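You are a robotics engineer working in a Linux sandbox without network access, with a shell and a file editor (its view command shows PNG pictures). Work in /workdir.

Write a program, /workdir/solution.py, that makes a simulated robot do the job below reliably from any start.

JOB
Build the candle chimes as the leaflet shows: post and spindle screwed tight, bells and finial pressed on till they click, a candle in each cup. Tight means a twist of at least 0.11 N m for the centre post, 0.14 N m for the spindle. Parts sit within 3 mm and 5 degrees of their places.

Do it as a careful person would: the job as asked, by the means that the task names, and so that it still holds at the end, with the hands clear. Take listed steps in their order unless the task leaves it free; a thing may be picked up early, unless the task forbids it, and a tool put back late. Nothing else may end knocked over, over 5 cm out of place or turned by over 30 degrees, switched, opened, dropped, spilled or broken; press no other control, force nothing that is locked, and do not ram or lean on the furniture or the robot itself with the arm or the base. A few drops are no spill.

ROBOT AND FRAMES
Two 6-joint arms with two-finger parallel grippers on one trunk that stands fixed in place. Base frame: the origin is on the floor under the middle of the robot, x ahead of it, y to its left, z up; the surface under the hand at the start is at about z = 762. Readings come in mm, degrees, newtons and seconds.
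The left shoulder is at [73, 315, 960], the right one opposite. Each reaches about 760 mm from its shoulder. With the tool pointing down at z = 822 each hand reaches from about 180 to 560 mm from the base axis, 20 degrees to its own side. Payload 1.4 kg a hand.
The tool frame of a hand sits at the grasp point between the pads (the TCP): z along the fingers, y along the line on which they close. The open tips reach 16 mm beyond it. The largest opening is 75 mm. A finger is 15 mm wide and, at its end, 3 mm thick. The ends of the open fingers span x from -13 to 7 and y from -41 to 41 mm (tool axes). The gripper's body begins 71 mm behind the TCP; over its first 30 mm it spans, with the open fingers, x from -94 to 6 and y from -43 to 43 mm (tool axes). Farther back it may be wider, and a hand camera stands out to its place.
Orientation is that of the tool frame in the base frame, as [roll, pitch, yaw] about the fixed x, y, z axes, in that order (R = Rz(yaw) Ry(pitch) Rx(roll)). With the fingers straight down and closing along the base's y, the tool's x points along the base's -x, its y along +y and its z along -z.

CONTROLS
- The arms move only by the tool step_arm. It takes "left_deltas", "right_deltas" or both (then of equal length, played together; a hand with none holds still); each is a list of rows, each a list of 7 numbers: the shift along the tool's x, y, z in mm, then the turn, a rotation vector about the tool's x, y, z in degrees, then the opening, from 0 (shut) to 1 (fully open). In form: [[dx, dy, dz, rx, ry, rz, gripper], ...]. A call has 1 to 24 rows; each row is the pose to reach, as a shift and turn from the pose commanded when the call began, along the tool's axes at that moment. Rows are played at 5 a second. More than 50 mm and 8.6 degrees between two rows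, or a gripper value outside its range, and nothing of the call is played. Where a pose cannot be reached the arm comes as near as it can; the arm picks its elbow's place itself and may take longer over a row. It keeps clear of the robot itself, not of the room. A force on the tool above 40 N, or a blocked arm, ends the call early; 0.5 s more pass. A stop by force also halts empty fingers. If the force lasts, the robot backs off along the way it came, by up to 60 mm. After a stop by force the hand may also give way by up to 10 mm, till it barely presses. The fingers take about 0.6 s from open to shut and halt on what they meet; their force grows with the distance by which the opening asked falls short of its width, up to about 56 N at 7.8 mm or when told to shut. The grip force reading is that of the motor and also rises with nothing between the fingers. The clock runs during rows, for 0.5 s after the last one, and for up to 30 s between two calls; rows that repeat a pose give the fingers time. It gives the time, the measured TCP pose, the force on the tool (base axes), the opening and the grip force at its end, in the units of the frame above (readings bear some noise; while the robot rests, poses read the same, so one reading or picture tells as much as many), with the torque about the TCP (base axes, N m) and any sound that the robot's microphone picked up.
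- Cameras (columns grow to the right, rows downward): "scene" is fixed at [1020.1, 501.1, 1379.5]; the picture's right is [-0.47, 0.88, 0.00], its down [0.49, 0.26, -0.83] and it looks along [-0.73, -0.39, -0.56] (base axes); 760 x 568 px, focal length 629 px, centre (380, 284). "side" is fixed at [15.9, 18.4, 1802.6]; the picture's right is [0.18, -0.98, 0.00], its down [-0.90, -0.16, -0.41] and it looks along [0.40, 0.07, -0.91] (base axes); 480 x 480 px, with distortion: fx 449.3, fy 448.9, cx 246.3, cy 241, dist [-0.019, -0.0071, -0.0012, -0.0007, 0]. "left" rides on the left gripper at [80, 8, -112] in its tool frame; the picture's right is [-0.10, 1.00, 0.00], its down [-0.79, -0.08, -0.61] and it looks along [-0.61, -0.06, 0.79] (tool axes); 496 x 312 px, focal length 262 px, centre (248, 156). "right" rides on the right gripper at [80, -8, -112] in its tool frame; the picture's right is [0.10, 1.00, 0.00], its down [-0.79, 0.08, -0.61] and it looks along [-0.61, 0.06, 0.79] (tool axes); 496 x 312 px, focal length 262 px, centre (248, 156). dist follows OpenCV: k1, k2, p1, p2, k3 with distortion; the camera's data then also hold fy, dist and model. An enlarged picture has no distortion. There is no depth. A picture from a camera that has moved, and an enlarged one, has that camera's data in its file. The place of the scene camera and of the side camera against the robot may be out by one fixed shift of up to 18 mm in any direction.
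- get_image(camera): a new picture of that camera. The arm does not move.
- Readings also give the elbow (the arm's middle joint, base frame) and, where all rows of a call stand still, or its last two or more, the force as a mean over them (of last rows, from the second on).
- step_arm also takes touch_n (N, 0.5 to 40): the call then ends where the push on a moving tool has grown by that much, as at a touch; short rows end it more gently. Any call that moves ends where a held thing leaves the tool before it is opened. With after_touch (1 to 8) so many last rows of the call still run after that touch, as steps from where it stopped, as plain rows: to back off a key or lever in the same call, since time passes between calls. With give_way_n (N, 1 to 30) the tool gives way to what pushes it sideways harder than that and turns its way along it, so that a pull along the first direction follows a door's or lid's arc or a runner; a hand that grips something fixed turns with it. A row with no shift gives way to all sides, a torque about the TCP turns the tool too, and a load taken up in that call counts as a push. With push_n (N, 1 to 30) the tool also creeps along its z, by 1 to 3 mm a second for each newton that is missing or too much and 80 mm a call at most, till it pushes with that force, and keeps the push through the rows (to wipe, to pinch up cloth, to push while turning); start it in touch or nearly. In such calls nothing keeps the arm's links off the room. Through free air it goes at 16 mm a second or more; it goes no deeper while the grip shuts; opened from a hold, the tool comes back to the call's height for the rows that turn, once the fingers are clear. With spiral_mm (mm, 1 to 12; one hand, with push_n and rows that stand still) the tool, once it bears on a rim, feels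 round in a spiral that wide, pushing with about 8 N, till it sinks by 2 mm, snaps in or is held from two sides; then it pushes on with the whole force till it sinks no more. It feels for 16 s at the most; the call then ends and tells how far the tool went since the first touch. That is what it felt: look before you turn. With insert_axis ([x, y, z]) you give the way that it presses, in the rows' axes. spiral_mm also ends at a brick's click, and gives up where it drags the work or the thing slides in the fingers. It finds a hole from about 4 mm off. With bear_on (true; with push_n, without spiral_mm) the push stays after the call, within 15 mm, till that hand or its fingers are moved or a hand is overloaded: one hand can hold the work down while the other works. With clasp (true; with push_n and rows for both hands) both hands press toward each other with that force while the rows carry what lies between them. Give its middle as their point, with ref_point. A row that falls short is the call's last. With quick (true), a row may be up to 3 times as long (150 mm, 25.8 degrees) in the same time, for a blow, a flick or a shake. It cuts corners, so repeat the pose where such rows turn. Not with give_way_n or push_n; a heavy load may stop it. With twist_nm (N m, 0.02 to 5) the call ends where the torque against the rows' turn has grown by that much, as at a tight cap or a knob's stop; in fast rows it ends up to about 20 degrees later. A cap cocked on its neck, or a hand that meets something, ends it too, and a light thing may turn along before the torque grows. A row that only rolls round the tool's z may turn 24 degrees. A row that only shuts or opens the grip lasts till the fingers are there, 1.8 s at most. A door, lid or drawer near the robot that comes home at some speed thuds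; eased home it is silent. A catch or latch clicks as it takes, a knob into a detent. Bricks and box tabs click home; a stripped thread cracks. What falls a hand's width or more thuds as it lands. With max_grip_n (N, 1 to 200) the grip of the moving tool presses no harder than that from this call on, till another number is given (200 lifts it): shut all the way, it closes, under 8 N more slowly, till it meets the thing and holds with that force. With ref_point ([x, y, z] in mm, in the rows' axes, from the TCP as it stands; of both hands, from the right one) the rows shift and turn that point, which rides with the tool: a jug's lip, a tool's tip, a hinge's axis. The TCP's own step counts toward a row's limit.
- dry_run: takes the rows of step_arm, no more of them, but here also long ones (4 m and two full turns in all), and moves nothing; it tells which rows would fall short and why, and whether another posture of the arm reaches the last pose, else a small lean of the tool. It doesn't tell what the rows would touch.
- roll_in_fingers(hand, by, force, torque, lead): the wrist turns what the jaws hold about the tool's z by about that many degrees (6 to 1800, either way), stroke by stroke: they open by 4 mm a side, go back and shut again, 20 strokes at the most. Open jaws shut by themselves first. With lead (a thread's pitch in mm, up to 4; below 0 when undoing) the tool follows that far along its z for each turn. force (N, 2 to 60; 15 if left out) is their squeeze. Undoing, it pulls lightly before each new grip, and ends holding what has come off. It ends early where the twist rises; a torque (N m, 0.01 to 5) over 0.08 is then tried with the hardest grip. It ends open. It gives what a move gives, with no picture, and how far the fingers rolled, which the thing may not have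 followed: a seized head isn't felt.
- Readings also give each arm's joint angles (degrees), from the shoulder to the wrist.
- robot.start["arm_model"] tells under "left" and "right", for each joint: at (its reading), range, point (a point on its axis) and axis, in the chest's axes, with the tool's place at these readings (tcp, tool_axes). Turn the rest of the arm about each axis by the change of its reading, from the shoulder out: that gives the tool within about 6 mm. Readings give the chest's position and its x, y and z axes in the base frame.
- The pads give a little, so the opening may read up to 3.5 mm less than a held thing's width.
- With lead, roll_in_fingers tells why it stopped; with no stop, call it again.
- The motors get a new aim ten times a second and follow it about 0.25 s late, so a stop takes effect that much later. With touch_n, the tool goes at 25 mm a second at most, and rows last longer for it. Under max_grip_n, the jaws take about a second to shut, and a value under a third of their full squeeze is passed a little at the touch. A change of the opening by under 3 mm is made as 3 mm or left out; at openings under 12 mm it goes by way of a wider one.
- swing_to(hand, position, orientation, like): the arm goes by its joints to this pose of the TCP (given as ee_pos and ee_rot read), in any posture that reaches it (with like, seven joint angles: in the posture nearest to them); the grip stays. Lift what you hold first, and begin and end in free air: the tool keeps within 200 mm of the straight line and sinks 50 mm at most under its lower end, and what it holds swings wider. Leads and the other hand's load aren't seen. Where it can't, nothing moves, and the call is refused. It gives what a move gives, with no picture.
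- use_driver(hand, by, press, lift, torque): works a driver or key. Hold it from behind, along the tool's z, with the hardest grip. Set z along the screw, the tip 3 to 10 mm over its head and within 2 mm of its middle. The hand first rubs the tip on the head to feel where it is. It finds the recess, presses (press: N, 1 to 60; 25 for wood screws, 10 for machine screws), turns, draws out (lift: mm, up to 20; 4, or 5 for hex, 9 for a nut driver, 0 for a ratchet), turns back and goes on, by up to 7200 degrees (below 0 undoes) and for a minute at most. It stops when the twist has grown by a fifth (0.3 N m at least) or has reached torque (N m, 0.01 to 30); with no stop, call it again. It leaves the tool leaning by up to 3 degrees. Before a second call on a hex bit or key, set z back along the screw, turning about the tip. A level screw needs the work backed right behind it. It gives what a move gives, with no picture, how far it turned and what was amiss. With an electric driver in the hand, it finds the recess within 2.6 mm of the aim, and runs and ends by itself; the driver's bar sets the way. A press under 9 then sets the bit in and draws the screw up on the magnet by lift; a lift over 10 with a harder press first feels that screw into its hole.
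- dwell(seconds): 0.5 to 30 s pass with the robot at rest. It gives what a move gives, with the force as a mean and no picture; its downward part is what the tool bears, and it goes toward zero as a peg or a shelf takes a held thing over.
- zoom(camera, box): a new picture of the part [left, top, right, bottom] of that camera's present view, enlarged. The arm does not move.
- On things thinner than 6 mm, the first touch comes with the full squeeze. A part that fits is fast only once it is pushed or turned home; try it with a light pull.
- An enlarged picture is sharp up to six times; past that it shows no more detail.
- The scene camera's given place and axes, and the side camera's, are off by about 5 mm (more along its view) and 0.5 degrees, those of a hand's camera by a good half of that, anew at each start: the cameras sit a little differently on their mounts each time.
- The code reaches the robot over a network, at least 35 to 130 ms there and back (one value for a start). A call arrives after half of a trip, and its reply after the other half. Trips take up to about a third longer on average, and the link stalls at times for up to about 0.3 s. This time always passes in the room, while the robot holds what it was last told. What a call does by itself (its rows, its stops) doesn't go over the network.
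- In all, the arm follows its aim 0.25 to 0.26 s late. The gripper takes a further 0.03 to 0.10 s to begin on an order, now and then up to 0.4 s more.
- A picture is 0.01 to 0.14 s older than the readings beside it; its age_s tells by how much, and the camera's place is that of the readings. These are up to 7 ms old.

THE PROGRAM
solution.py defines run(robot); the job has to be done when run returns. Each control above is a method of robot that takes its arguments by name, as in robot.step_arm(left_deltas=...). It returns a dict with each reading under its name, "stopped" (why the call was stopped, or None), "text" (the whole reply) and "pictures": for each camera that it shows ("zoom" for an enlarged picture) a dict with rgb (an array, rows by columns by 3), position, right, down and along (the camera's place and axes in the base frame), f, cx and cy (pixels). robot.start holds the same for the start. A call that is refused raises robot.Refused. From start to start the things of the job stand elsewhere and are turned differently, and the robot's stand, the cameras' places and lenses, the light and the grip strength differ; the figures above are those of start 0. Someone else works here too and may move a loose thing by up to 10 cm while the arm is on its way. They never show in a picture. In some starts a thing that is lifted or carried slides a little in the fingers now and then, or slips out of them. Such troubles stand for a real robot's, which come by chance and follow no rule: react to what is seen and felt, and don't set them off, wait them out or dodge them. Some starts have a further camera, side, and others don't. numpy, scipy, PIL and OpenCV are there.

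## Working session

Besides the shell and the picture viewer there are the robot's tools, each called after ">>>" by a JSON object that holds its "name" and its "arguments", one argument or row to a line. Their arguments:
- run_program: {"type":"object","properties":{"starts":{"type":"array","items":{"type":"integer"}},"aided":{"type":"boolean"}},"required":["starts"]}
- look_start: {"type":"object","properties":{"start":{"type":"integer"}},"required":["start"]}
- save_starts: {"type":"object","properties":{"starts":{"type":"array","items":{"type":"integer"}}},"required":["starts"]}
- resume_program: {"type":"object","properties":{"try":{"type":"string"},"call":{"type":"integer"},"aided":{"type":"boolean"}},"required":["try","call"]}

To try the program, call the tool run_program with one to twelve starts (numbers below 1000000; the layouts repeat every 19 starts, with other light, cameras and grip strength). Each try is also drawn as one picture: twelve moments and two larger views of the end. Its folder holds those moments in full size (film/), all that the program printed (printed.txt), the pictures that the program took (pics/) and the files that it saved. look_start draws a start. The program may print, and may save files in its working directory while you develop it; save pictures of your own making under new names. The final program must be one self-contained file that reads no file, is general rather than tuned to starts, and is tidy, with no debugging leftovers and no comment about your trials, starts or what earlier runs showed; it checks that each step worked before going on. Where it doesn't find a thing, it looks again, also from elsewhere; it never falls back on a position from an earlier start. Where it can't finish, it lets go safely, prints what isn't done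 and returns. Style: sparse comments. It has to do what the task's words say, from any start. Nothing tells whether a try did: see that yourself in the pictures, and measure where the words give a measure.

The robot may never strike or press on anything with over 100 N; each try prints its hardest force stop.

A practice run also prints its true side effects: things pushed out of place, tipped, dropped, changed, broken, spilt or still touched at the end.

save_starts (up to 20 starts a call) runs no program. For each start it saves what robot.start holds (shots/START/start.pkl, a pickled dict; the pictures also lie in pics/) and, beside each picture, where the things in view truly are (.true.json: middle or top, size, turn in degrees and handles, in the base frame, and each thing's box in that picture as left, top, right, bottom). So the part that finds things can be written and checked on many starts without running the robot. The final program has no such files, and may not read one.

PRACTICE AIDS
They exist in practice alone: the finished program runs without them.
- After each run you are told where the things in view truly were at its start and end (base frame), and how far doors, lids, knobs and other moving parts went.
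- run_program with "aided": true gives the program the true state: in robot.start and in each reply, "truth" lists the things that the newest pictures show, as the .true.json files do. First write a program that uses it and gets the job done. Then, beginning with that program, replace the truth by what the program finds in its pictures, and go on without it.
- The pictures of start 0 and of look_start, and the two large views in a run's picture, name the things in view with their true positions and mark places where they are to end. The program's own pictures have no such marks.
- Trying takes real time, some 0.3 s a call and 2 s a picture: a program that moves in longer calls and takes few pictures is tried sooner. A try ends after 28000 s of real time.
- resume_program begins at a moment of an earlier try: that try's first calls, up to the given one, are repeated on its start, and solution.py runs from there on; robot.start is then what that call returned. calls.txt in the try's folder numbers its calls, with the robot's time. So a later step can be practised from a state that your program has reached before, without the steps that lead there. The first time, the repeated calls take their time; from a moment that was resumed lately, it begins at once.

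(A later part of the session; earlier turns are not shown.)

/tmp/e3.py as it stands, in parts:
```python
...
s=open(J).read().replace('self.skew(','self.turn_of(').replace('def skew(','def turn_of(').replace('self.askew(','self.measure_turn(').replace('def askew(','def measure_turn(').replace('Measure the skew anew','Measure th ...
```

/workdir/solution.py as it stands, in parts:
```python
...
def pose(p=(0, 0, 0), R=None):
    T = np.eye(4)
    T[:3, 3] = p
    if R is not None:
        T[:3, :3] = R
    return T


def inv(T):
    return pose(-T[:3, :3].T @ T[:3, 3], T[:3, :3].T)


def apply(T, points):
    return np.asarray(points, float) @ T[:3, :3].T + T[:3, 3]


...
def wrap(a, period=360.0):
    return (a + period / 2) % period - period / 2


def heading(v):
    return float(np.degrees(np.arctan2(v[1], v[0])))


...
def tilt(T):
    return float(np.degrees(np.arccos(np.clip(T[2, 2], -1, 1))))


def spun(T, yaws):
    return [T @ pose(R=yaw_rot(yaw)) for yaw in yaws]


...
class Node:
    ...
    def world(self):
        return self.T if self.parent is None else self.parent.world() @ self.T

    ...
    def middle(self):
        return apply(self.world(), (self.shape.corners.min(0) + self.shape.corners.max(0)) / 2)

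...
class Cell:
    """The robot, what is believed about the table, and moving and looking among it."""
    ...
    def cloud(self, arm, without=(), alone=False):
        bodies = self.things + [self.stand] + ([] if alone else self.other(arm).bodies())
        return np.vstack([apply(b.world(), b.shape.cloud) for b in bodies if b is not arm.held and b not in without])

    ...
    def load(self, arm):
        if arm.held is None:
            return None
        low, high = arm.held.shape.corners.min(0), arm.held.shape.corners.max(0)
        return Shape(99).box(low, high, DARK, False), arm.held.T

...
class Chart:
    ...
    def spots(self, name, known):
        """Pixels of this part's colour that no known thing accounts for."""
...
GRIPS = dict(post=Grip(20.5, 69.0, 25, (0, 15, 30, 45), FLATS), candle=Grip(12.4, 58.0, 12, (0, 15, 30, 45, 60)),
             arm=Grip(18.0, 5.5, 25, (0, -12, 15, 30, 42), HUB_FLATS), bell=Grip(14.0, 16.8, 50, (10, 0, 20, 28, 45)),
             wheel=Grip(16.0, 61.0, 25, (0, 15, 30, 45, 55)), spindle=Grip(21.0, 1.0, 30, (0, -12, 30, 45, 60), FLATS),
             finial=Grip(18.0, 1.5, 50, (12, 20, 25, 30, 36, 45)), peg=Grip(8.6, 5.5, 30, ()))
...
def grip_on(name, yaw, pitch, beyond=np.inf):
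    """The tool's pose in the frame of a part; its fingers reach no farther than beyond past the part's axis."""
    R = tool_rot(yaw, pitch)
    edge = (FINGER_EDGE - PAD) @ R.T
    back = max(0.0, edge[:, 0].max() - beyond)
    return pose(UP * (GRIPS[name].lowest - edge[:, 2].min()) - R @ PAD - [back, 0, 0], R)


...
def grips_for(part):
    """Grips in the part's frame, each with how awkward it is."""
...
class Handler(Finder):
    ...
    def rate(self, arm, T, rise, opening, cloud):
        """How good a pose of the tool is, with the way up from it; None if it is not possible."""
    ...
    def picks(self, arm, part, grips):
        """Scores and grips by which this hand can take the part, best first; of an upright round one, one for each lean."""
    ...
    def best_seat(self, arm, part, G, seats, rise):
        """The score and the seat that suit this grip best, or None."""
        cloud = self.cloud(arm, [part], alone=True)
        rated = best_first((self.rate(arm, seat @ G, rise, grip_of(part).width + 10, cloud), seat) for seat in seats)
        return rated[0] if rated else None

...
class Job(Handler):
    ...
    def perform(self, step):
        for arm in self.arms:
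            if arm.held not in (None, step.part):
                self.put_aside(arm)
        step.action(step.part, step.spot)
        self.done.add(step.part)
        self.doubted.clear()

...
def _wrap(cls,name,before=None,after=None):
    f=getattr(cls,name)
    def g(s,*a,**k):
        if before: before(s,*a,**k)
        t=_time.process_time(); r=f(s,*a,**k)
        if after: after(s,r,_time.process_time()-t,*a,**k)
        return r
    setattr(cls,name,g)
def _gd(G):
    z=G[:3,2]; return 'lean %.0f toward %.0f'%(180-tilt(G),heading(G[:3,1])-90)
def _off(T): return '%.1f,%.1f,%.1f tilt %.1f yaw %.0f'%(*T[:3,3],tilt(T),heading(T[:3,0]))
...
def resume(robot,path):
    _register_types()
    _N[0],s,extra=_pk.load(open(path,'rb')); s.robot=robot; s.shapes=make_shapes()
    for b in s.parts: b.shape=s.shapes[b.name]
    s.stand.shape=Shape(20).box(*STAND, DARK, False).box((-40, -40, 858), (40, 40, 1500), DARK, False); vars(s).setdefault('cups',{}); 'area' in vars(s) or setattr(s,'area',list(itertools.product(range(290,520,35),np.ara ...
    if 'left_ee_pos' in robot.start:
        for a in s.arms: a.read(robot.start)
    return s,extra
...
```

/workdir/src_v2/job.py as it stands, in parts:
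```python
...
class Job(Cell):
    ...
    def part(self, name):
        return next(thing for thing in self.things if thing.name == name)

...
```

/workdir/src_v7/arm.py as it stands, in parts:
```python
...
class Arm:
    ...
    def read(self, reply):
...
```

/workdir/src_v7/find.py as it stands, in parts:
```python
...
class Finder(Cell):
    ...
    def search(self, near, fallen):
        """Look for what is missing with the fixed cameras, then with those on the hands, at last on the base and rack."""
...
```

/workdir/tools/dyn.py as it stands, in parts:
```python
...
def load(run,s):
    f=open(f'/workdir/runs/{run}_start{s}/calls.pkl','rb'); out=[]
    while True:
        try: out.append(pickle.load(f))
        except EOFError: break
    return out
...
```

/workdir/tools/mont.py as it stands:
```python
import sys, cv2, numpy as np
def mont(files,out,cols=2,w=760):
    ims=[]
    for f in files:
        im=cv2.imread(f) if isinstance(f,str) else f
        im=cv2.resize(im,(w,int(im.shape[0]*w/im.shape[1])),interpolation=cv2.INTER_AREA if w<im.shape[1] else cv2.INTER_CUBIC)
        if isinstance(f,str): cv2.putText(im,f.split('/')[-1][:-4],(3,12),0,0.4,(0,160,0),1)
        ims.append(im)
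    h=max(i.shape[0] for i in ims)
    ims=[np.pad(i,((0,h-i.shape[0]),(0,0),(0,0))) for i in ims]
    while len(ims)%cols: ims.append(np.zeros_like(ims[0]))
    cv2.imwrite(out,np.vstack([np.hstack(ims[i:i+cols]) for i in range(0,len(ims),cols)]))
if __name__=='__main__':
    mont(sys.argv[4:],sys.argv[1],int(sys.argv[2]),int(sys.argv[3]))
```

```bash
cd /workdir && awk '/STEP 1 candle/{c++} c>=1' runs/038_start111/log.txt | cut -c1-170 | grep -v "^  #" | head -110
```

```text
STEP 1 candle 1 in its cup 
-- take candle 
 OPTION cpu1: 75 left [('lean 60 toward 5', array([514.1, 305.2, 839.1])), ('lean 60 toward 22', array([486.6, -12.8, 843.2]))] 
-- grasp left candle 
-- approach left candle 
 route left 4 cpu0.5 
-- check left candle 
   @226 left: cand 97/3.4 cand 97/1.0 
   @227 scene: cand 94/0.0 
   @228 scene: base 87/0.0 whee 87/0.0 spin 87/0.0 fini 85/0.0 bell 75/0.1 
   @230 left: fing 94/0.0 fing 87/0.0 cand 98/0.9 cand 98/0.3 
   @232 left: fing 84/0.0 fing 86/0.0 cand 97/0.5 
   @236 left: fing 41/0.0 fing 49/0.0 cand 71/3.5 cand 83/8.1 
 in hand 1.2,6.4,2.6 tilt 7.1 yaw -3 
 route left 4 cpu1.0 
-- enter left base 
 chart left @238 
   @238 left: cand 61/2.5 cand 56/2.2 cand 57/2.1 cand 67/2.1 
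 REFIT True candle pad in part [ 2.5 10.6 76.7] cpu0.7 lean 54 
   @244 left: fing 38/0.0 fing 49/0.0 base 90/1.8 cand 44/1.0 cand 47/1.3 post 77/0.3 
   @250 left: fing 40/0.0 fing 38/0.0 base 87/1.0 cand 45/0.4 cand 44/1.5 post 78/0.7 
   @255 left: fing 41/0.0 fing 39/0.0 base 89/0.6 cand 44/0.2 cand 43/0.8 post 80/0.4 
 hover 0.3,-0.5,21.9 tilt 0.6 yaw 1 
 sunk 1.9,0.7,-3.0 tilt 0.4 yaw 2 
   @265 left: fing 39/0.0 fing 45/0.0 base 87/0.7 cand 48/0.3 cand 57/7.3 
-- release left base 
 route left 3 cpu0.8 
   @272 left: fing 95/0.0 base 86/2.1 post 78/0.1 
   @273 scene: base 88/0.1 cand 57/10.5 cand 56/11.9 
TROUBLE Trouble("the candle doesn't sit right") t407 #273 verify:1982 <leave:1968 <place:1986 <place_candle:2068 <perform:2302 <build:2327 
BELIEF base 451,28,778 y1 t0; leaflet 716,56,894 y-78 t0; rack 503,371,774 y104 t0; candle 483,-2,821 y123 t0; candle 509,349,817 y104 t0; candle 497,393,818 y104 t0; can
STEP 1 candle 1 in its cup 
-- take candle 
 OPTION cpu1: 87 right [('lean 61 toward 64', array([480.6,  -9.4, 842.1])), ('lean 60 toward 42', array([487.5, -14.7, 843.2]))] 
-- grasp right candle 
-- approach right candle 
 route right 3 cpu0.9 
-- check right candle 
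   @284 right: cand 60!3/11.6 cand 92/14.7 post 73/7.1 
   @285 side: cand 48/3.0 cand 47/5.8 
   @286 scene: rack 79/0.2 whee 87/0.0 spin 81/0.0 fini 78/0.0 bell 78/0.0 bell 73/0.0 
   @288 right: fing 81/0.1 fing 91/0.1 cand 95/1.0 base 25/1.7 post 60!4/1.6 fini 76/6.6 cand 90/0.2 cand 83/1.0 cand 78/1.2 base 28/2.2 post 79/2.3 fini 76/4.7 cand 91/0
   @290 right: fing 87/0.0 fing 89/0.1 cand 93/0.8 
   @294 right: fing 63/0.0 fing 41/0.0 cand 74/0.5 
 in hand 0.3,-0.7,1.4 tilt 0.1 yaw 0 
-- enter right base 
   @296 right: fing 78/0.0 fing 37/0.0 base 42/9.7 base 52/9.3 cand 77/0.3 post 74/7.3 cand 92/1.1 
   @300 right: fing 82/0.0 fing 39/0.0 base 85/1.3 cand 74/0.5 post 77/0.3 cand 92/0.4 
 hover 0.7,-0.0,20.4 tilt 0.2 yaw -9 
 sunk 2.1,-4.7,15.7 tilt 1.4 yaw -9 
   @306 right: fing 81/0.0 fing 39/0.0 base 87/0.8 cand 56/0.3 cand 74/8.7 
   @308 right: fing 84/0.0 fing 40/0.0 base 83/0.8 cand 74/0.4 post 79/0.1 cand 89/0.6 
 chart right @314 
   @314 right: cand 68!3/5.9 cand 69/4.3 cand 63/4.2 cand 61/3.0 
 REFIT True candle pad in part [-2.1  3.1 99.4] cpu0.7 lean 54 
 chart right @317 
   @317 right: cand 53/2.9 cand 49!3/6.9 cand 52/1.3 cand 35!3/6.5 
 REFIT False candle pad in part [-2.1  3.1 99.4] cpu0.6 lean 54 
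 hover 0.2,0.0,21.2 tilt 0.3 yaw -11 
 sunk -0.0,-0.1,-3.7 tilt 0.2 yaw -11 
   @327 right: fing 62/0.0 fing 34/0.0 base 87/2.0 cand 34/3.2 cand 58/17.1 
-- release right base 
   @333 right: base 89/2.3 cand 15/9.8 cand 17/6.4 post 88/0.1 fini 88/2.0 post 86/1.8 fini 88/2.8 base 87/0.6 cand 11/3.0 cand 18/5.5 
   @334 side: base 86/0.9 cand 43!4/5.5 cand 36!4/7.7 
TROUBLE Lost("the candle isn't where it was") t472 #334 verify:1982 <leave:1968 <place:1986 <place_candle:2068 <perform:2302 <build:2327 
-- trace candle 
-- stays base 
   @341 left: fing 95/0.0 fing 94/0.0 base 83/3.1 post 81/0.4 cand 41/9.0 cand 40/12.3 
   @342 scene: base 84/0.2 post 84/0.1 cand 8/4.2 cand 11/11.1 
-- stays candle 
   @345 right: cand 12/2.3 cand 15/14.2 
   @346 scene: cand 8/1.1 cand 9/1.8 
-- stays candle 
   @348 right: cand 41!5/2.6 cand 38!4/3.3 
   @349 scene: cand 6!4/5.7 cand 9/14.3 
 chart scene @350 
   @350 scene: base 83/0.0 whee 86/0.0 arm 64/0.1 
 guess candle 0.82 at [483.9  -3.8 768.1] cpu0.4 
   @351 scene: cand 75/6.8 cand 66/8.9 
 confirm candle True [533.4   6.4 767.4] 
BELIEF base 451,28,778 y1 t0; leaflet 716,56,894 y-78 t0; rack 503,370,774 y104 t0; candle 509,349,817 y104 t0; candle 498,393,817 y104 t0; candle 486,436,817 y104 t0; wh
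STEP 1 candle 1 in its cup 
-- take candle 
 OPTION cpu0: None 
-- move candle 
 OPTION cpu2: 79 left [('lean 30 toward 8', array([543.2,   7.7, 780.8])), ('lean 30 toward -52', array([294.1,  16.4, 780.8]))] 
-- grasp left candle 
-- approach left candle 
 route left 3 cpu0.8 
-- check left candle 
   @359 left: fing 93/0.0 cand 17/7.4 cand 44!3/26.2 base 76/2.8 base 76/2.8 cand 17/8.5 cand 46!4/25.4 
   @360 scene: cand 76/0.2 
 chart left @361 
 guess candle 0.64 at [489.5 -28.2 768.1] cpu0.2 
   @362 scene: whee 86/0.0 spin 82/0.0 bell 68/0.0 
   @364 left: fing 93/0.0 fing 94/0.0 cand 19/8.2 cand 20!5/23.8 base 79/0.6 post 91/0.8 base 79/0.6 post 91/0.8 cand 20/8.4 cand 20!5/24.6 
   @365 scene: cand 65/0.4 cand 65/2.5 
   @367 left: fing 94/0.0 fing 42/0.0 cand 21/7.4 cand 17/13.0 
   @368 scene: cand 56/0.3 cand 68/9.2 
   @374 left: fing 50/0.0 fing 60/0.0 cand 17/1.7 cand 68/23.3 
 in hand -21.8,0.3,-6.9 tilt 14.2 yaw -2 
-- put_aside left 
 route left 3 cpu0.7 
   @376 left: fing 54/0.1 fing 65/0.0 cand 62/0.9 cand 56/1.4 
 sunk -3.1,-0.1,9.1 tilt 2.5 yaw -0 
-- release left 
-- check left candle 
   @385 left: cand 87/4.1 
   @386 scene: cand 92/7.1 
 chart left @387 
```

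```bash
cd /workdir && r=runs/038_start112; python3 tools/mont.py /tmp/m.png 3 500 $r/v0327_left.jpg $r/v0335_left.jpg $r/v0336_scene.jpg $r/v0353_left.jpg $r/v0354_scene.jpg $r/v0396_left.jpg; awk '/STEP 2 candle/{c++} c==2' runs/038_start112/log.txt | cut -c1-130 | grep -v "^  #" | head -70
```

```text
STEP 2 candle 2 in its cup 
-- take candle 
-- enter left base 
   @438 left: fing 33/0.0 fing 70/0.0 base 87/0.5 cand 50/1.3 cand 89/14.9 whee 65/1.7 arm 86/0.8 post 67/0.8 spin 79/0.1 cand 94/
   @439 scene: base 86/0.0 cand 66/0.7 cand 60/2.4 
   @445 left: fing 36/0.0 fing 76/0.0 base 70/1.5 base 63/2.2 cand 75/0.1 whee 69/2.4 arm 84/0.1 post 68/0.4 spin 84/0.0 cand 95/0
   @446 scene: base 85/0.0 cand 63/0.3 cand 63/0.4 
   @450 left: fing 34/0.0 fing 76/0.0 base 66/0.3 base 67/0.7 cand 75/0.1 whee 70/0.3 arm 84/0.1 post 67/0.2 spin 84/0.1 cand 97/0
   @451 scene: base 86/0.0 cand 65/0.1 cand 62/0.2 
 hover -0.3,-1.2,19.7 tilt 0.0 yaw 3 
 sunk 0.3,-0.4,13.9 tilt 0.3 yaw 3 
   @461 left: fing 31/0.0 fing 77/0.0 base 83/0.8 cand 72/0.0 
   @462 scene: base 86/0.0 cand 64/0.2 cand 61/1.6 
   @464 left: fing 31/0.0 fing 77/0.0 base 85/0.5 cand 75/0.1 whee 71/0.9 arm 87/0.2 post 70/0.2 spin 80/0.0 cand 96/0.0 
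   @465 scene: base 86/0.0 cand 67/0.2 cand 63/2.1 
 hover -1.0,-0.1,19.7 tilt 0.2 yaw 4 
 sunk 0.9,-1.1,15.1 tilt 0.5 yaw 4 
   @475 scene: base 84/0.0 cand 62/1.4 cand 62/3.3 
   @477 scene: base 86/0.0 cand 63/0.4 cand 63/2.7 
 hover -0.2,-0.5,20.5 tilt 0.0 yaw 4 
 sunk 2.5,-1.0,15.7 tilt 1.0 yaw 4 
   @486 scene: base 85/0.0 cand 63/0.6 cand 64/0.7 
   @488 scene: base 86/0.0 cand 64/0.7 cand 68/2.9 
   @493 scene: base 85/0.0 cand 63/1.8 cand 63/1.8 
 hover 0.9,-0.1,21.2 tilt 0.3 yaw 5 
 sunk 2.2,0.5,16.4 tilt 0.7 yaw 6 
   @503 scene: base 84/0.0 cand 69/0.8 cand 62/1.9 
   @505 scene: base 84/0.0 cand 68/0.5 cand 64/1.5 
   @511 scene: base 85/0.0 cand 65/1.6 cand 63/3.0 
   @514 scene: base 85/0.0 cand 64/0.5 cand 62/1.5 
 hover -0.6,-0.2,20.5 tilt 0.1 yaw 7 
 sunk 2.6,-0.0,17.0 tilt 1.0 yaw 7 
   @519 scene: base 85/0.0 cand 63/0.5 cand 65/3.1 
   @521 scene: base 84/0.0 cand 66/0.1 cand 60/0.2 
 hover 0.3,-0.1,20.5 tilt 0.1 yaw 7 
 sunk 2.0,-0.8,15.9 tilt 0.9 yaw 7 
   @527 scene: base 85/0.0 cand 62/0.3 cand 61/1.2 
   @529 scene: base 84/0.0 cand 63/1.5 cand 61/1.7 
   @535 scene: base 85/0.0 cand 71/0.7 cand 67/2.4 
   @541 scene: base 85/0.0 cand 69/0.4 cand 62/1.2 
 hover 0.5,-0.5,20.9 tilt 0.1 yaw 8 
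 sunk 0.3,-0.4,-1.0 tilt 0.3 yaw 8 
   @555 scene: base 85/0.0 cand 64/0.5 cand 65/1.2 
-- release left base 
   @559 scene: base 85/0.0 cand 77/0.8 
 VERIFIED candle -0.0,0.6,-0.0 tilt 0.4 yaw -32 
   @560 scene: cand 75/0.0 
 LEAN candle 0.2 
BELIEF base 495,73,778 y13 t0; leaflet 772,4,894 y-105 t0; rack 599,344,774 y66 t0; candle 466,26,822 y73 t0; candle 543,44,822 y-
CHECKPOINT 3 call 560 t639 cpu78 
STEP 3 candle 3 in its cup 
-- take candle 
 OPTION cpu1: 93 left [('lean 45 toward 6', array([602.5, 365.2, 841.4])), ('lean 45 toward -27', array([441.8, 106.3, 845.6]))] 
-- grasp left candle 
-- approach left candle 
 route left 3 cpu0.2 
-- check left candle 
   @567 left: cand 93/5.4 cand 93/1.3 
   @568 scene: cand 9/0.1 cand 93/2.6 
   @569 scene: base 86/0.0 rack 92/0.6 whee 92/0.0 arm 87/0.0 spin 84/0.0 fini 79/0.0 bell 74/0.0 bell 78/0.0 
   @571 left: fing 87/0.0 fing 63/0.0 cand 90/1.5 cand 93/0.2 
   @573 left: fing 77/0.0 fing 71/0.0 cand 93/0.3 
   @579 left: fing 32/0.0 fing 75/0.0 cand 71/2.7 cand 71/2.5 
 in hand 1.0,-2.5,1.6 tilt 1.0 yaw 1 
 route left 3 cpu0.1 
-- enter left base 
   @581 left: fing 35/0.0 fing 86/0.0 base 84/1.3 cand 65/0.2 cand 64/0.3 whee 61/0.6 post 48/0.4 spin 71/0.1 cand 95/0.2 whee 59/
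   @582 scene: base 89/0.0 cand 78/0.2 
   @588 left: fing 36/0.0 fing 85/0.0 base 84/0.5 cand 63/0.2 cand 59/2.3 whee 57/0.4 post 77/0.1 spin 69/0.1 cand 96/0.1 
   @589 scene: base 89/0.0 cand 73/0.1 
```

View /tmp/m.png

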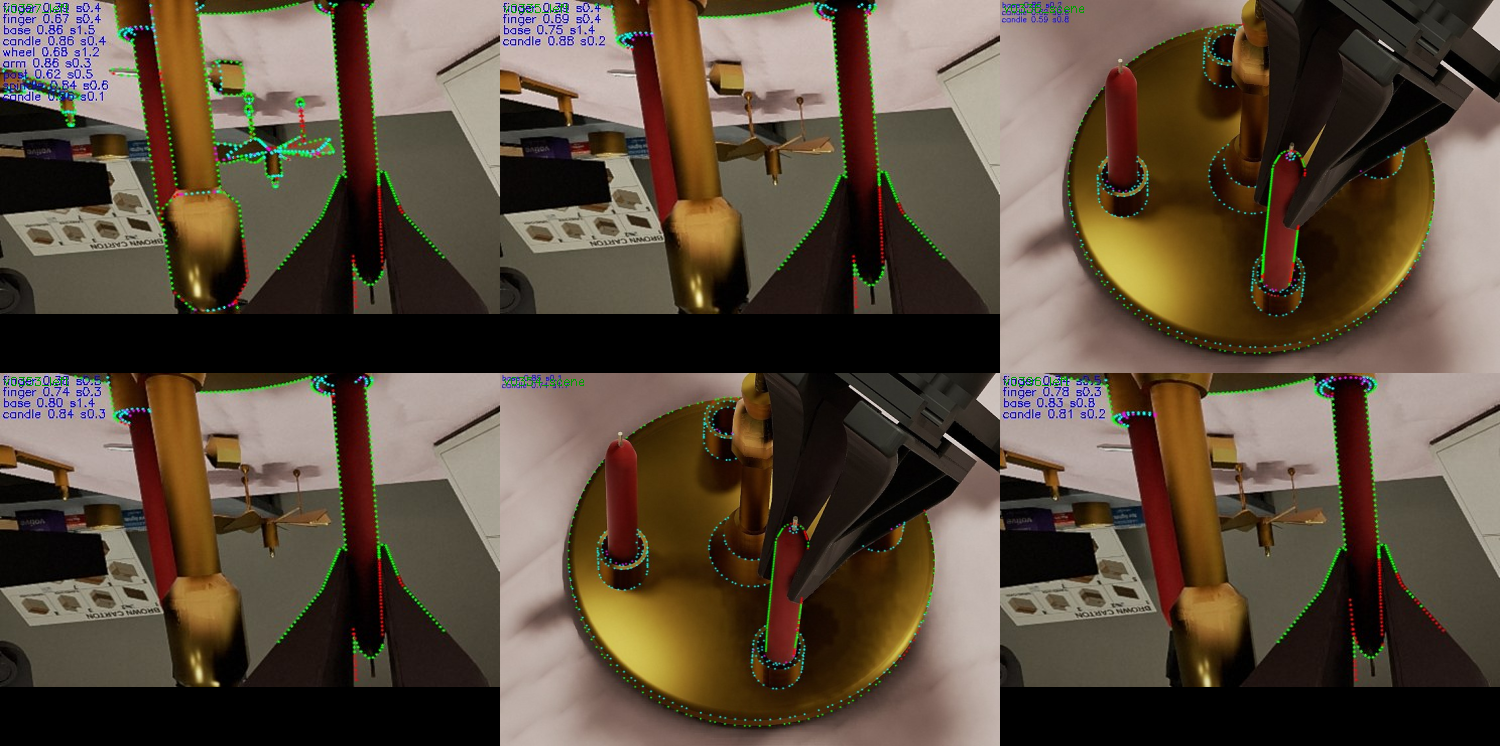

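```bash
cd /workdir && r=runs/038_start111; python3 tools/mont.py /tmp/m.png 3 500 $r/v0232_left.jpg $r/v0236_left.jpg $r/v0238_left.jpg $r/v0244_left.jpg $r/v0265_left.jpg $r/v0273_scene.jpg $r/v0294_right.jpg $r/v0300_right.jpg $r/v0306_right.jpg; grep -n "#23[3-7] \|#25[6-9] \|#26[0-4] " $r/log.txt | cut -c1-120
```

```text
283:  #233 t362 L2 2.4mm 0.1d g36 > 512.8 306.0 839.3 F0,-1,1 M0.00 op36.7 sq0   
284:  #234 t365 L3 0.0mm 0.0d g0 max_gr=12 > 513.0 306.6 838.8 F-1,-0,1 M-0.02 op11.7 sq12   
285:  #235 t366 L6 47.6mm 0.3d g0 > 509.6 306.6 880.4 F0,0,-1 M-0.02 op11.7 sq12   
289:  #237 t372 L18 325.0mm 21.4d g0 > 484.6 -13.6 868.6 F2,-1,1 M-0.04 op11.7 sq12   
312:  #256 t386 L3 3.6mm 0.7d g0 > 473.7 -15.4 867.5 F2,-2,0 M-0.01 op11.7 sq12   
313:  #257 t387 L2 2.5mm 0.2d g0 > 474.6 -17.4 870.4 F-1,1,0 M-0.04 op11.7 sq12   
314:  #258 t389 L5 6.2mm 0.5d g0 > 475.1 -18.0 864.5 F-1,3,1 M0.00 op11.7 sq12   
315:  #259 t390 L3 3.7mm 0.2d g0 > 475.4 -17.2 861.6 F-1,2,0 M-0.02 op11.7 sq12   
316:  #260 t391 L3 3.7mm 0.1d g0 > 475.6 -17.2 860.8 F-0,0,1 M0.02 op11.7 sq12   
317:  #261 t392 L4 5.0mm 0.3d g0 > 474.0 -16.5 854.1 F-2,3,0 M0.00 op11.7 sq12   
318:  #262 t393 L2 2.7mm 0.1d g0 > 475.3 -15.5 852.6 F3,-5,0 M0.01 op11.7 sq12   
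319:  #263 t395 L3 3.9mm 0.1d g0 > 474.2 -16.2 849.2 F0,0,2 M0.02 op11.7 sq12   
320:  #264 t396 L2 1.7mm 0.1d g0 > 474.0 -16.2 848.0 F-1,0,1 M0.01 op11.7 sq12   
```

View /tmp/m.png

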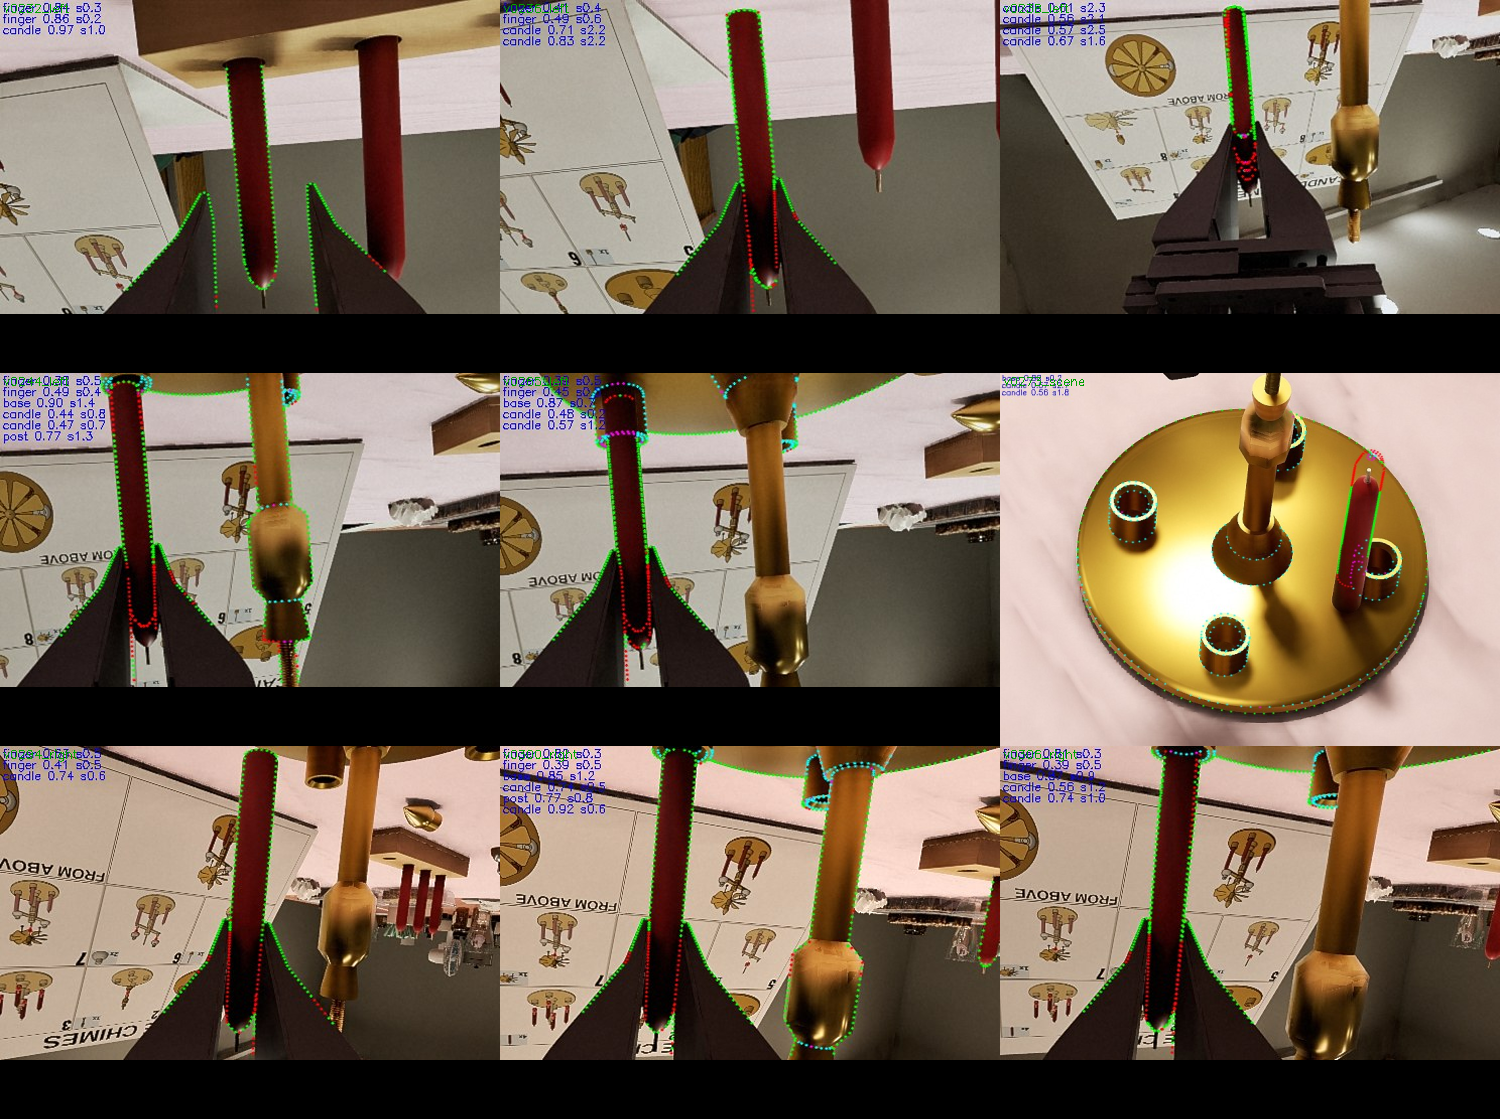

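```bash
cd /workdir && cat > tools/cand.py <<'P'
import re,glob,sys,collections
S=collections.defaultdict(list)
for f in sorted(sum((glob.glob('/workdir/runs/%s_*/log.txt'%p) for p in sys.argv[1:]),[])):
    t=open(f).read()
    for m in re.finditer(r'STEP ([1-4]) candle.*?(?=\nSTEP |\Z)',t,re.S):
        b=m.group(0); o=re.search(r"OPTION cpu\d+: (\d+) (\w+) \[\('lean (\d+)",b)
        if not o: continue
        b1=b.split('VERIFIED')[0]
        ih=re.search(r'in hand (\S+) tilt (\S+)',b)
        sc=len(re.findall(r'@\d+ (scene|side):.*cand',b1.split('-- enter')[-1].split('-- release')[0]))
        S[round(int(o.group(3))/15)*15].append((f.split('/')[-2][9:],m.group(1),b1.count(' sunk '),'TROUBLE' in b1,ih and ih.group(2),sc,int(o.group(1))))
for k in sorted(S):
    L=S[k]; print('lean',k,'n',len(L),'first try',sum(x[2]==1 and not x[3] for x in L),'trouble',sum(x[3] for x in L),'no 2nd view',sum(x[5]==0 for x in L))
    print('   ',[x for x in L if x[2]>1 or x[3]])
    if k==60: print('  all',L)
P
python3 tools/cand.py 028 029 030 031 032 037 038
```

```text
lean 0 n 73 first try 58 trouble 7 no 2nd view 5
    [('49', '1', 0, True, None, 0, 17), ('49', '1', 0, True, None, 0, 17), ('41', '4', 1, True, '0.8', 3, 91), ('68', '1', 2, False, '0.0', 1, 17), ('51', '4', 0, True, '0.8', 4, 92), ('52', '3', 2, False, '0.7', 4, 80), ('56', '4', 0, True, '0.9', 7, 96), ('60', '3', 0, True, '0.2', 1, 95), ('63', '4', 2, False, '0.4', 3, 79), ('64', '4', 2, False, '0.9', 3, 53), ('70', '4', 2, False, '1.5', 6, 93), ('87', '1', 2, False, '0.3', 3, 17), ('87', '2', 4, False, '2.6', 10, 99), ('106', '1', 2, False, '0.1', 3, 17), ('113', '3', 2, True, '1.3', 0, 97)]
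lean 15 n 114 first try 74 trouble 34 no 2nd view 10
    [('45', '3', 5, False, '1.6', 24, 93), ('49', '1', 0, True, None, 0, 17), ('49', '1', 0, True, None, 0, 17), ('49', '1', 0, True, None, 0, 17), ('49', '1', 0, True, None, 0, 17), ('49', '1', 0, True, None, 0, 17), ('49', '1', 0, True, None, 0, 17), ('44', '3', 2, False, '0.5', 8, 96), ('52', '2', 0, True, '1.1', 4, 96), ('52', '2', 1, True, '1.1', 1, 70), ('56', '1', 0, True, None, 2, 97), ('58', '1', 0, True, '0.9', 1, 97), ('58', '2', 0, True, '0.1', 5, 94), ('58', '3', 0, True, '0.7', 1, 95), ('60', '1', 0, True, '1.2', 3, 97), ('62', '2', 0, True, '0.6', 1, 98), ('63', '3', 0, True, '0.7', 6, 96), ('64', '4', 0, True, '0.8', 2, 91), ('64', '4', 0, True, None, 2, 73), ('64', '4', 0, True, None, 2, 77), ('64', '4', 0, True, None, 2, 70), ('64', '4', 0, True, None, 2, 59), ('64', '4', 0, True, None, 2, 68), ('64', '4', 0, True, None, 2, 72), ('64', '4', 0, True, None, 2, 62), ('64', '4', 0, True, None, 2, 79), ('64', '4', 0, True, None, 2, 60), ('64', '4', 0, True, None, 2, 75), ('64', '4', 0, True, None, 1, 78), ('64', '4', 0, True, None, 2, 71), ('64', '4', 0, True, None, 2, 77), ('64', '4', 0, True, None, 2, 68), ('64', '4', 0, True, None, 2, 76), ('72', '2', 0, True, '1.0', 1, 75), ('72', '2', 2, False, '19.7', 7, 59), ('72', '2', 2, True, '37.2', 8, 61), ('73', '1', 0, True, '0.6', 1, 90)]
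lean 30 n 27 first try 22 trouble 2 no 2nd view 2
    [('51', '4', 2, False, '13.7', 3, 62), ('58', '2', 2, False, '2.0', 3, 80), ('63', '2', 0, True, '1.0', 3, 93), ('63', '4', 0, True, '0.8', 3, 92), ('111', '1', 3, False, '14.2', 11, 79)]
lean 45 n 34 first try 30 trouble 3 no 2nd view 0
    [('45', '3', 1, True, '0.5', 3, 92), ('52', '3', 0, True, '0.3', 4, 91), ('60', '1', 3, False, '0.3', 8, 68), ('105', '4', 1, True, '0.7', 3, 92)]
lean 60 n 12 first try 4 trouble 5 no 2nd view 3
    [('36', '2', 1, True, '0.2', 0, 59), ('55', '2', 7, False, '0.3', 19, 60), ('72', '2', 2, True, '0.4', 3, 78), ('73', '1', 2, False, '0.4', 3, 90), ('102', '2', 2, False, '0.2', 9, 86), ('111', '1', 1, True, '7.1', 0, 75), ('111', '1', 2, True, '0.1', 0, 87), ('112', '2', 9, True, '0.4', 25, 59)]
  all [('35', '1', 1, False, '0.5', 5, 75), ('36', '2', 1, True, '0.2', 0, 59), ('45', '2', 1, False, '0.2', 2, 86), ('54', '1', 1, False, '0.2', 5, 75), ('55', '2', 7, False, '0.3', 19, 60), ('64', '2', 1, False, '0.2', 3, 87), ('72', '2', 2, True, '0.4', 3, 78), ('73', '1', 2, False, '0.4', 3, 90), ('102', '2', 2, False, '0.2', 9, 86), ('111', '1', 1, True, '7.1', 0, 75), ('111', '1', 2, True, '0.1', 0, 87), ('112', '2', 9, True, '0.4', 25, 59)]
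```

```bash
cd /workdir && ls tools exp; cat > /tmp/opt.py <<'P'
import os,sys
os.chdir('/tmp'); 
exec(open('/workdir/solution.py').read())
class R: start={}
for run_,k in (('038_start111',1),('038_start112',1),('038_start112',2),('038_start112',3),('038_start112',4),('037_start102',2),('038_start111',2)):
    job,(k0,spots)=resume(R,'/workdir/runs/%s/ck_%d.pkl'%(run_,k))
    steps=job.steps(); part=steps[k].part
    seats=spun(job.base.world()@pose([*spots[k],10]),range(0,360,20))
    print(run_,k,'candle',part.middle(),'cup',seats[0][:3,3])
    for arm in job.arms:
        for here,G in job.picks(arm,part,grips_for(part)):
            there=job.best_seat(arm,part,G,seats,33.5)
            print('   ',arm.name,'lean %.0f here %.0f'%(180-tilt(G),here),'there',there and '%.0f toward %s'%(there[0],_gd(there[1]@G)))
    print('   other cups:',[(np.round(apply(job.base.world(),[*c,0])[:2]).tolist(),[ (lambda t: t and round(t[0]))(job.best_seat(job.arms[0],part,grip_on('candle',0,p),spun(job.base.world()@pose([*c,10]),range(0,360,20)),33.5)) for p in (0,15,30,45,60)]) for c in spots[1:5]])
P
python3 /tmp/opt.py
```

```text
exp:
basic.py
cfg.py
common.py
drop.py
drop2.py
e1.py
e2.py
probe.py
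r71.py
r73.py
selfc.py
x1.py
x2.py
x3.py
x4.py
x5.py
x6.py

tools:
L.py
body.py
body2.py
body3.py
calib.py
cand.py
ck.py
dyn.py
fake.py
fing.py
leans.py
lib.py
mont.py
plan.py
plan2.py
plan3.py
reach.py
rect.py
selfc.py
selfc2.py
sub.py
surv.py
tr.sh
038_start111 1 candle [521.3 305.7 818. ] cup [493.4 -10.2 772.1]
    left lean 15 here 46 there None
    left lean 30 here 43 there None
    left lean 0 here 42 there None
    left lean 45 here 41 there None
    left lean 60 here 39 there 36 toward lean 60 toward 22
   other cups: [([493.0, -10.0], [None, None, None, None, 36]), ([414.0, -12.0], [47, 47, 49, 51, 51]), ([491.0, 70.0], [44, 49, 45, 48, 50]), ([411.0, 67.0], [31, 33, 47, 51, 51])]
038_start112 1 candle [576.4 282.6 817.8] cup [466.7  25.3 772.2]
    left lean 15 here 43 there 47 toward lean 15 toward -87
    left lean 30 here 43 there 49 toward lean 30 toward -7
    left lean 45 here 41 there 51 toward lean 45 toward -27
    left lean 60 here 38 there 51 toward lean 60 toward -27
   other cups: [([467.0, 25.0], [44, 47, 49, 51, 51]), ([544.0, 44.0], [None, None, None, None, 35]), ([448.0, 103.0], [35, 31, 47, 52, 52]), ([526.0, 122.0], [43, 48, 45, 49, 51])]
038_start112 2 candle [593.7 324.5 817.9] cup [544.4  44.4 772.1]
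    left lean 30 here 42 there None
    left lean 45 here 41 there None
    left lean 60 here 39 there 20 toward lean 60 toward -87
   other cups: [([467.0, 26.0], [30, 36, 35, 35, 35]), ([544.0, 44.0], [None, None, None, None, 20]), ([448.0, 103.0], [35, 32, 47, 52, 52]), ([526.0, 122.0], [43, 48, 45, 49, 51])]
038_start112 3 candle [608.8 365.9 817.9] cup [447.4 103.1 772.2]
    left lean 30 here 42 there 47 toward lean 30 toward 33
    left lean 45 here 41 there 52 toward lean 45 toward -27
    left lean 60 here 39 there 52 toward lean 60 toward -27
   other cups: [([466.0, 25.0], [31, 36, 35, 35, 35]), ([544.0, 44.0], [None, None, None, None, 21]), ([447.0, 103.0], [35, 31, 47, 52, 52]), ([525.0, 122.0], [43, 48, 45, 49, 51])]
038_start112 4 candle [625.  406.2 817.9] cup [525.1 121.7 772. ]
    left lean 30 here 43 there 45 toward lean 30 toward -67
    left lean 45 here 41 there 49 toward lean 45 toward -47
    left lean 60 here 38 there 48 toward lean 60 toward -47
   other cups: [([466.0, 25.0], [31, 36, 35, 35, 35]), ([544.0, 44.0], [None, None, None, None, 20]), ([447.0, 103.0], [35, 31, 37, 37, 37]), ([525.0, 122.0], [43, 48, 45, 49, 48])]
037_start102 2 candle [573.2 179.  818.3] cup [415.3 -91.9 772.3]
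    left lean 30 here 43 there None
    left lean 45 here 41 there 29 toward lean 45 toward 24
    left lean 60 here 39 there 34 toward lean 60 toward -116
    right lean 60 here 39 there 47 toward lean 60 toward 64
   other cups: [([336.0, -84.0], [33, 37, 36, 37, 37]), ([415.0, -92.0], [None, 45, None, 29, 34]), ([344.0, -5.0], [40, 31, 47, 51, 50]), ([423.0, -12.0], [46, 48, 49, 50, 51])]
038_start111 2 candle [508.5 349.1 818.2] cup [413.  -12.3 772.2]
    left lean 15 here 46 there 47 toward lean 15 toward -98
    left lean 30 here 44 there 50 toward lean 30 toward -18
    left lean 0 here 42 there 47 toward lean 0 toward -138
    left lean 45 here 41 there 51 toward lean 45 toward -38
    left lean 60 here 39 there 51 toward lean 60 toward -38
   other cups: [([493.0, -10.0], [None, None, None, None, 23]), ([413.0, -12.0], [47, 47, 50, 51, 51]), ([490.0, 70.0], [44, 49, 45, 49, 50]), ([411.0, 68.0], [31, 34, 47, 51, 50])]
```

```bash
cd /workdir && cat > /tmp/opt2.py <<'P'
import os,sys
os.chdir('/tmp'); 
exec(open('/workdir/solution.py').read())
class R: start={}
for run_,k in (('038_start111',1),('038_start112',2),('037_start102',2)):
    job,(k0,spots)=resume(R,'/workdir/runs/%s/ck_%d.pkl'%(run_,k))
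    steps=job.steps(); part=steps[k].part; arm=job.arms[0]
    seat=job.base.world()@pose([*spots[k],10])
    print(run_,k,'candle',part.middle(),'cup',seat[:3,3],'base',job.base.middle())
    for low in (58,72):
        GRIPS['candle']=GRIPS['candle']._replace(lowest=low)
        for p in (0,8,15,22,30,38,45,52,60):
            G=grip_on('candle',0,p); cloud=job.cloud(arm,[part],alone=True)
            r=[(job.rate(arm,S@G,33.5,22.4,cloud),heading((S@G)[:3,1])-90) for S in spun(seat,range(0,360,6))]
            pk=job.picks(arm,part,[(grip_on('candle',y,p),0) for y in range(0,360,20)])
            print('  low',low,'lean',p,'pick',pk and round(pk[0][0]),' '.join('%d:%d'%(wrap(y),s) for s,y in sorted([x for x in r if x[0] is not None],key=lambda x:wrap(x[1]))))
P
python3 /tmp/opt2.py
```

```text
038_start111 1 candle [521.3 305.7 818. ] cup [493.4 -10.2 772.1] base [452.4  28.6 778.6]
  low 58 lean 0 pick 42 
  low 58 lean 8 pick 46 
  low 58 lean 15 pick 48 
  low 58 lean 22 pick 48 -82:11 -76:33 -70:40 -64:44 -58:46 -52:47 -46:48 -40:48 -34:48 -28:46 -22:43 -16:39 -10:31
  low 58 lean 30 pick 48 31:8
  low 58 lean 38 pick 48 31:17 37:22
  low 58 lean 45 pick 48 -112:-4 31:30 37:35
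  low 58 lean 52 pick 48 -112:24 -106:14 19:17 25:32 31:37 37:41
  low 58 lean 60 pick 48 -112:33 -106:28 -100:21 13:27 19:34 25:38 31:38 37:37
  low 72 lean 0 pick 42 
  low 72 lean 8 pick 46 
  low 72 lean 15 pick 48 
  low 72 lean 22 pick 48 -88:20 -82:35 -76:42 -70:47 -64:49 -58:50 -52:50 -46:51 -40:51 -34:51 -28:51 -22:49 -16:46 -10:43 -4:37 1:22 19:11
  low 72 lean 30 pick 48 -70:20 -64:31 -58:36 -52:38 -46:39 -40:40 -34:38 -28:35 -22:28 19:23 25:31 31:32
  low 72 lean 38 pick 48 -106:26 -100:12 13:11 19:30 25:37 31:40 37:34
  low 72 lean 45 pick 48 -106:33 -100:26 13:26 19:36 25:41 31:44 37:40
  low 72 lean 52 pick 48 -106:36 -100:31 -94:22 7:23 13:35 19:40 25:43 31:42 37:40
  low 72 lean 60 pick 48 -106:34 -100:31 -94:24 7:29 13:37 19:39 25:39 31:38 37:37
038_start112 2 candle [593.7 324.5 817.9] cup [544.4  44.4 772.1] base [496.3  73.9 778.7]
  low 58 lean 0 pick [] 
  low 58 lean 8 pick [] 
  low 58 lean 15 pick [] 
  low 58 lean 22 pick 47 -64:28 -58:37 -52:42 -46:45 -40:46 -34:47 -28:48 -22:47 -16:46 -10:43 -4:39 1:30
  low 58 lean 30 pick 47 
  low 58 lean 38 pick 48 
  low 58 lean 45 pick 48 37:20 43:26
  low 58 lean 52 pick 48 -100:30 -94:19 31:17 37:32 43:24
  low 58 lean 60 pick 48 -100:34 -94:30 -88:24
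  low 72 lean 0 pick [] 
  low 72 lean 8 pick [] 
  low 72 lean 15 pick [] 
  low 72 lean 22 pick 48 -64:34 -58:42 -52:46 -46:49 -40:50 -34:50 -28:51 -22:51 -16:50 -10:48 -4:45 1:39 7:29
  low 72 lean 30 pick 48 -52:26 -46:33 -40:37 -34:38 -28:39 -22:38 -16:35 -10:29 31:16
  low 72 lean 38 pick 48 -94:26 -88:17 25:12 31:30 37:34
  low 72 lean 45 pick 48 -94:35 -88:28 25:27 31:36 37:41
  low 72 lean 52 pick 48 -100:34 -94:38 -88:33 -82:24 19:23 25:34 31:39 37:42 43:40
  low 72 lean 60 pick 48 -100:35 -94:34 -88:32 -82:25 19:29 25:36 31:33 37:29 43:23
037_start102 2 candle [573.2 179.  818.3] cup [415.3 -91.9 772.3] base [379.5 -48.3 778.8]
  low 58 lean 0 pick [] 
  low 58 lean 8 pick [] 
  low 58 lean 15 pick [] -65:41 -59:43 -53:45 -47:45 -41:44 -35:43 -29:41
  low 58 lean 22 pick 48 -89:13 -83:34 -77:40 -71:44 -65:46 -59:47 -53:48 -47:48 -41:47 -35:45 -29:42 -23:38 -17:30
  low 58 lean 30 pick 48 
  low 58 lean 38 pick 48 24:16
  low 58 lean 45 pick 48 -119:8 18:8 24:28
  low 58 lean 52 pick 48 -119:31 -113:18 12:17 18:30 24:24
  low 58 lean 60 pick 48 -119:36 -113:32 -107:26
  low 72 lean 0 pick [] 
  low 72 lean 8 pick [] 
  low 72 lean 15 pick [] 
  low 72 lean 22 pick 48 -95:23 -89:37 -83:43 -77:47 -71:49 -65:50 -59:51 -53:51 -47:51 -41:51 -35:50 -29:48 -23:46 -17:42 -11:36 -5:20
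  low 72 lean 30 pick 48 -113:20 -77:19 -71:31 -65:36 -59:38 -53:40 -47:39 -41:37 -35:34 -29:27 12:23 18:29
  low 72 lean 38 pick 48 -119:32 -113:30 -107:16 6:15 12:31 18:36 24:36
  low 72 lean 45 pick 48 -119:38 -113:36 -107:28 6:27 12:36 18:40 24:41
  low 72 lean 52 pick 48 -119:42 -113:39 -107:34 -101:26 0:24 6:34 12:38 18:41 24:40
  low 72 lean 60 pick 48 -119:38 -113:37 -107:34 -101:26 0:26 6:34 12:31 18:27 24:21
```

```bash
cd /workdir && head -30 tools/fake.py; ls runs/038_start111/pics | sed -n '1,6p;300,306p'; ls runs/038_start111/pics | wc -l; sed -n '230,240p' runs/038_start111/calls.txt | cut -c1-200; cat runs/038_start111/pics/$(ls runs/038_start111/pics | grep "zoom.json" | head -1)
```

```text
# a kinematic stand-in, to catch errors in the code before a run
import sys, os, pickle, json, glob, time
import numpy as np
from scipy.spatial.transform import Rotation as Ro
s=int(sys.argv[1]); st=pickle.load(open(f'/workdir/shots/{s}/start.pkl','rb'))
st['truth']=[o for f in glob.glob(f'/workdir/shots/{s}/pics/*.true.json') for o in json.load(open(f))['things']]
class R:
    class Refused(Exception): pass
    start=st
    def __init__(s): s.r={k:v for k,v in st.items() if k not in('pictures','arm_model')}
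    def step_arm(s,**k):
        s.r=dict(s.r)
        for h in('left','right'):
            if h+'_deltas' in k:
                rows=np.array(k[h+'_deltas']); assert len(rows)<=24
                d=np.vstack([np.zeros(7),rows]); assert np.linalg.norm(np.diff(d[:,:3],axis=0),axis=1).max()<50
                q=Ro.from_rotvec(d[:,3:6],degrees=True); assert np.degrees((q[:-1].inv()*q[1:]).magnitude()).max()<8.6
                M=Ro.from_euler('xyz',s.r[h+'_ee_rot'],degrees=True)
                s.r[h+'_ee_pos']=list(np.array(s.r[h+'_ee_pos'])+M.apply(rows[-1,:3])); s.r[h+'_ee_rot']=list((M*q[-1]).as_euler('xyz',degrees=True)); s.r[h+'_opening']=max(15,75*rows[-1,6]); s.r['time_s']+=.5+.2*len(rows)
        return s.r
    def roll_in_fingers(s,**k): return s.r
    def dry_run(s,**k): return {"text":""}
    def dwell(s,**k): return s.r
    def get_image(s,camera): return {'pictures':{camera:dict(st['pictures'][camera],rgb=st['pictures'][camera]['rgb']*0)}}
    def zoom(s,camera,box): return {'pictures':{'zoom':dict(st['pictures'][camera],rgb=st['pictures'][camera]['rgb']*0)}}
os.makedirs('/tmp/fake',exist_ok=True); os.chdir('/tmp/fake')
g={'__name__':'solution'}; exec(compile(open('/workdir/solution.py').read(),'/workdir/solution.py','exec'),g)
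t=time.time(); g['run'](R()); print('cpu',time.time()-t)
000_left.json
000_left.png
000_right.json
000_right.png
000_scene.json
000_scene.png
303_zoom.png
310_zoom.json
310_zoom.png
311_zoom.json
311_zoom.png
323_zoom.json
323_zoom.png
656
230 359.2 s zoom
231 360.6 s step_arm
232 360.7 s zoom
233 361.8 s step_arm
234 364.7 s step_arm
235 366.5 s step_arm
236 366.6 s zoom
237 372.0 s step_arm
238 372.0 s get_image
239 373.7 s step_arm
240 374.6 s step_arm
{"position": [155.8, 103.2, 1814.4], "right": [0.0036, -1.0, 0.0], "down": [-0.9819, -0.0035, -0.1892], "along": [0.1892, 0.0007, -0.9819], "f": 2467.6, "cx": 98.0, "cy": 474.9, "age_s": 0.065}
```

```bash
cd /workdir && cp solution.py /workdir/exp/sol_038.py && cat > tools/replay.py <<'P'
# usage: exec after setting nothing; replay(run,k,until)
import os,sys,json,pickle,glob
os.makedirs('/tmp/rp%d'%os.getpid(),exist_ok=True); os.chdir('/tmp/rp%d'%os.getpid())
exec(open(os.environ.get('SOL','/workdir/exp/sol_038.py')).read())
class Diverged(Exception): pass
class Replay:
    class Refused(Exception): pass
    start={}
    def __init__(s,run):
        s.d='/workdir/runs/'+run; s.calls={}
        f=open(s.d+'/calls.pkl','rb')
        while True:
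            try: n,name,a,r=pickle.load(f)
            except EOFError: break
            s.calls[n]=(name,r)
    def __getattr__(s,name):
        def f(**a):
            n=_N[0]+1
            if name in('zoom','get_image'):
                key='zoom' if name=='zoom' else a['camera']; p='%s/pics/%03d_%s'%(s.d,n,key)
                if not os.path.exists(p+'.png'): raise Diverged(n,name)
                j=json.load(open(p+'.json')); j['rgb']=cv2.imread(p+'.png')[...,::-1].copy()
                return {'pictures':{key:j}}
            if s.calls.get(n,[0])[0]!=name: raise Diverged(n,name)
            return s.calls[n][1]
        return f
def replay(run,k):
    R=Replay(run); job,(k0,spots)=resume(R,R.d+'/ck_%d.pkl'%k)
    steps=[st._replace(spot=c) for st,c in zip(job.steps(),spots)]; _STEPS[:]=steps; _SEEN.update(range(20))
    try: job.perform(steps[k])
    except (Diverged,Trouble) as e: print('  ended',repr(e))
    return job
P
cat > /tmp/t1.py <<'P'
exec(open('/workdir/tools/replay.py').read())
_f=Cell.follow
def f(s,view,body):
    r=_f(s,view,body)
    if any(a.held is body for a in s.arms): print(_N[0],view.camera.name,r,_off(inv(G0[0])@body.T))
    return r
Cell.follow=f
G0=[None]
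_wrap(Handler,'grasp',after=lambda s,r,t,a,p,G: G0.__setitem__(0,p.T.copy()))
replay('038_start111',1)
P
time python3 /tmp/t1.py
```

```text
  ended Diverged(226, 'zoom')
real	0m2.152s
user	0m2.154s
sys	0m0.120s
```

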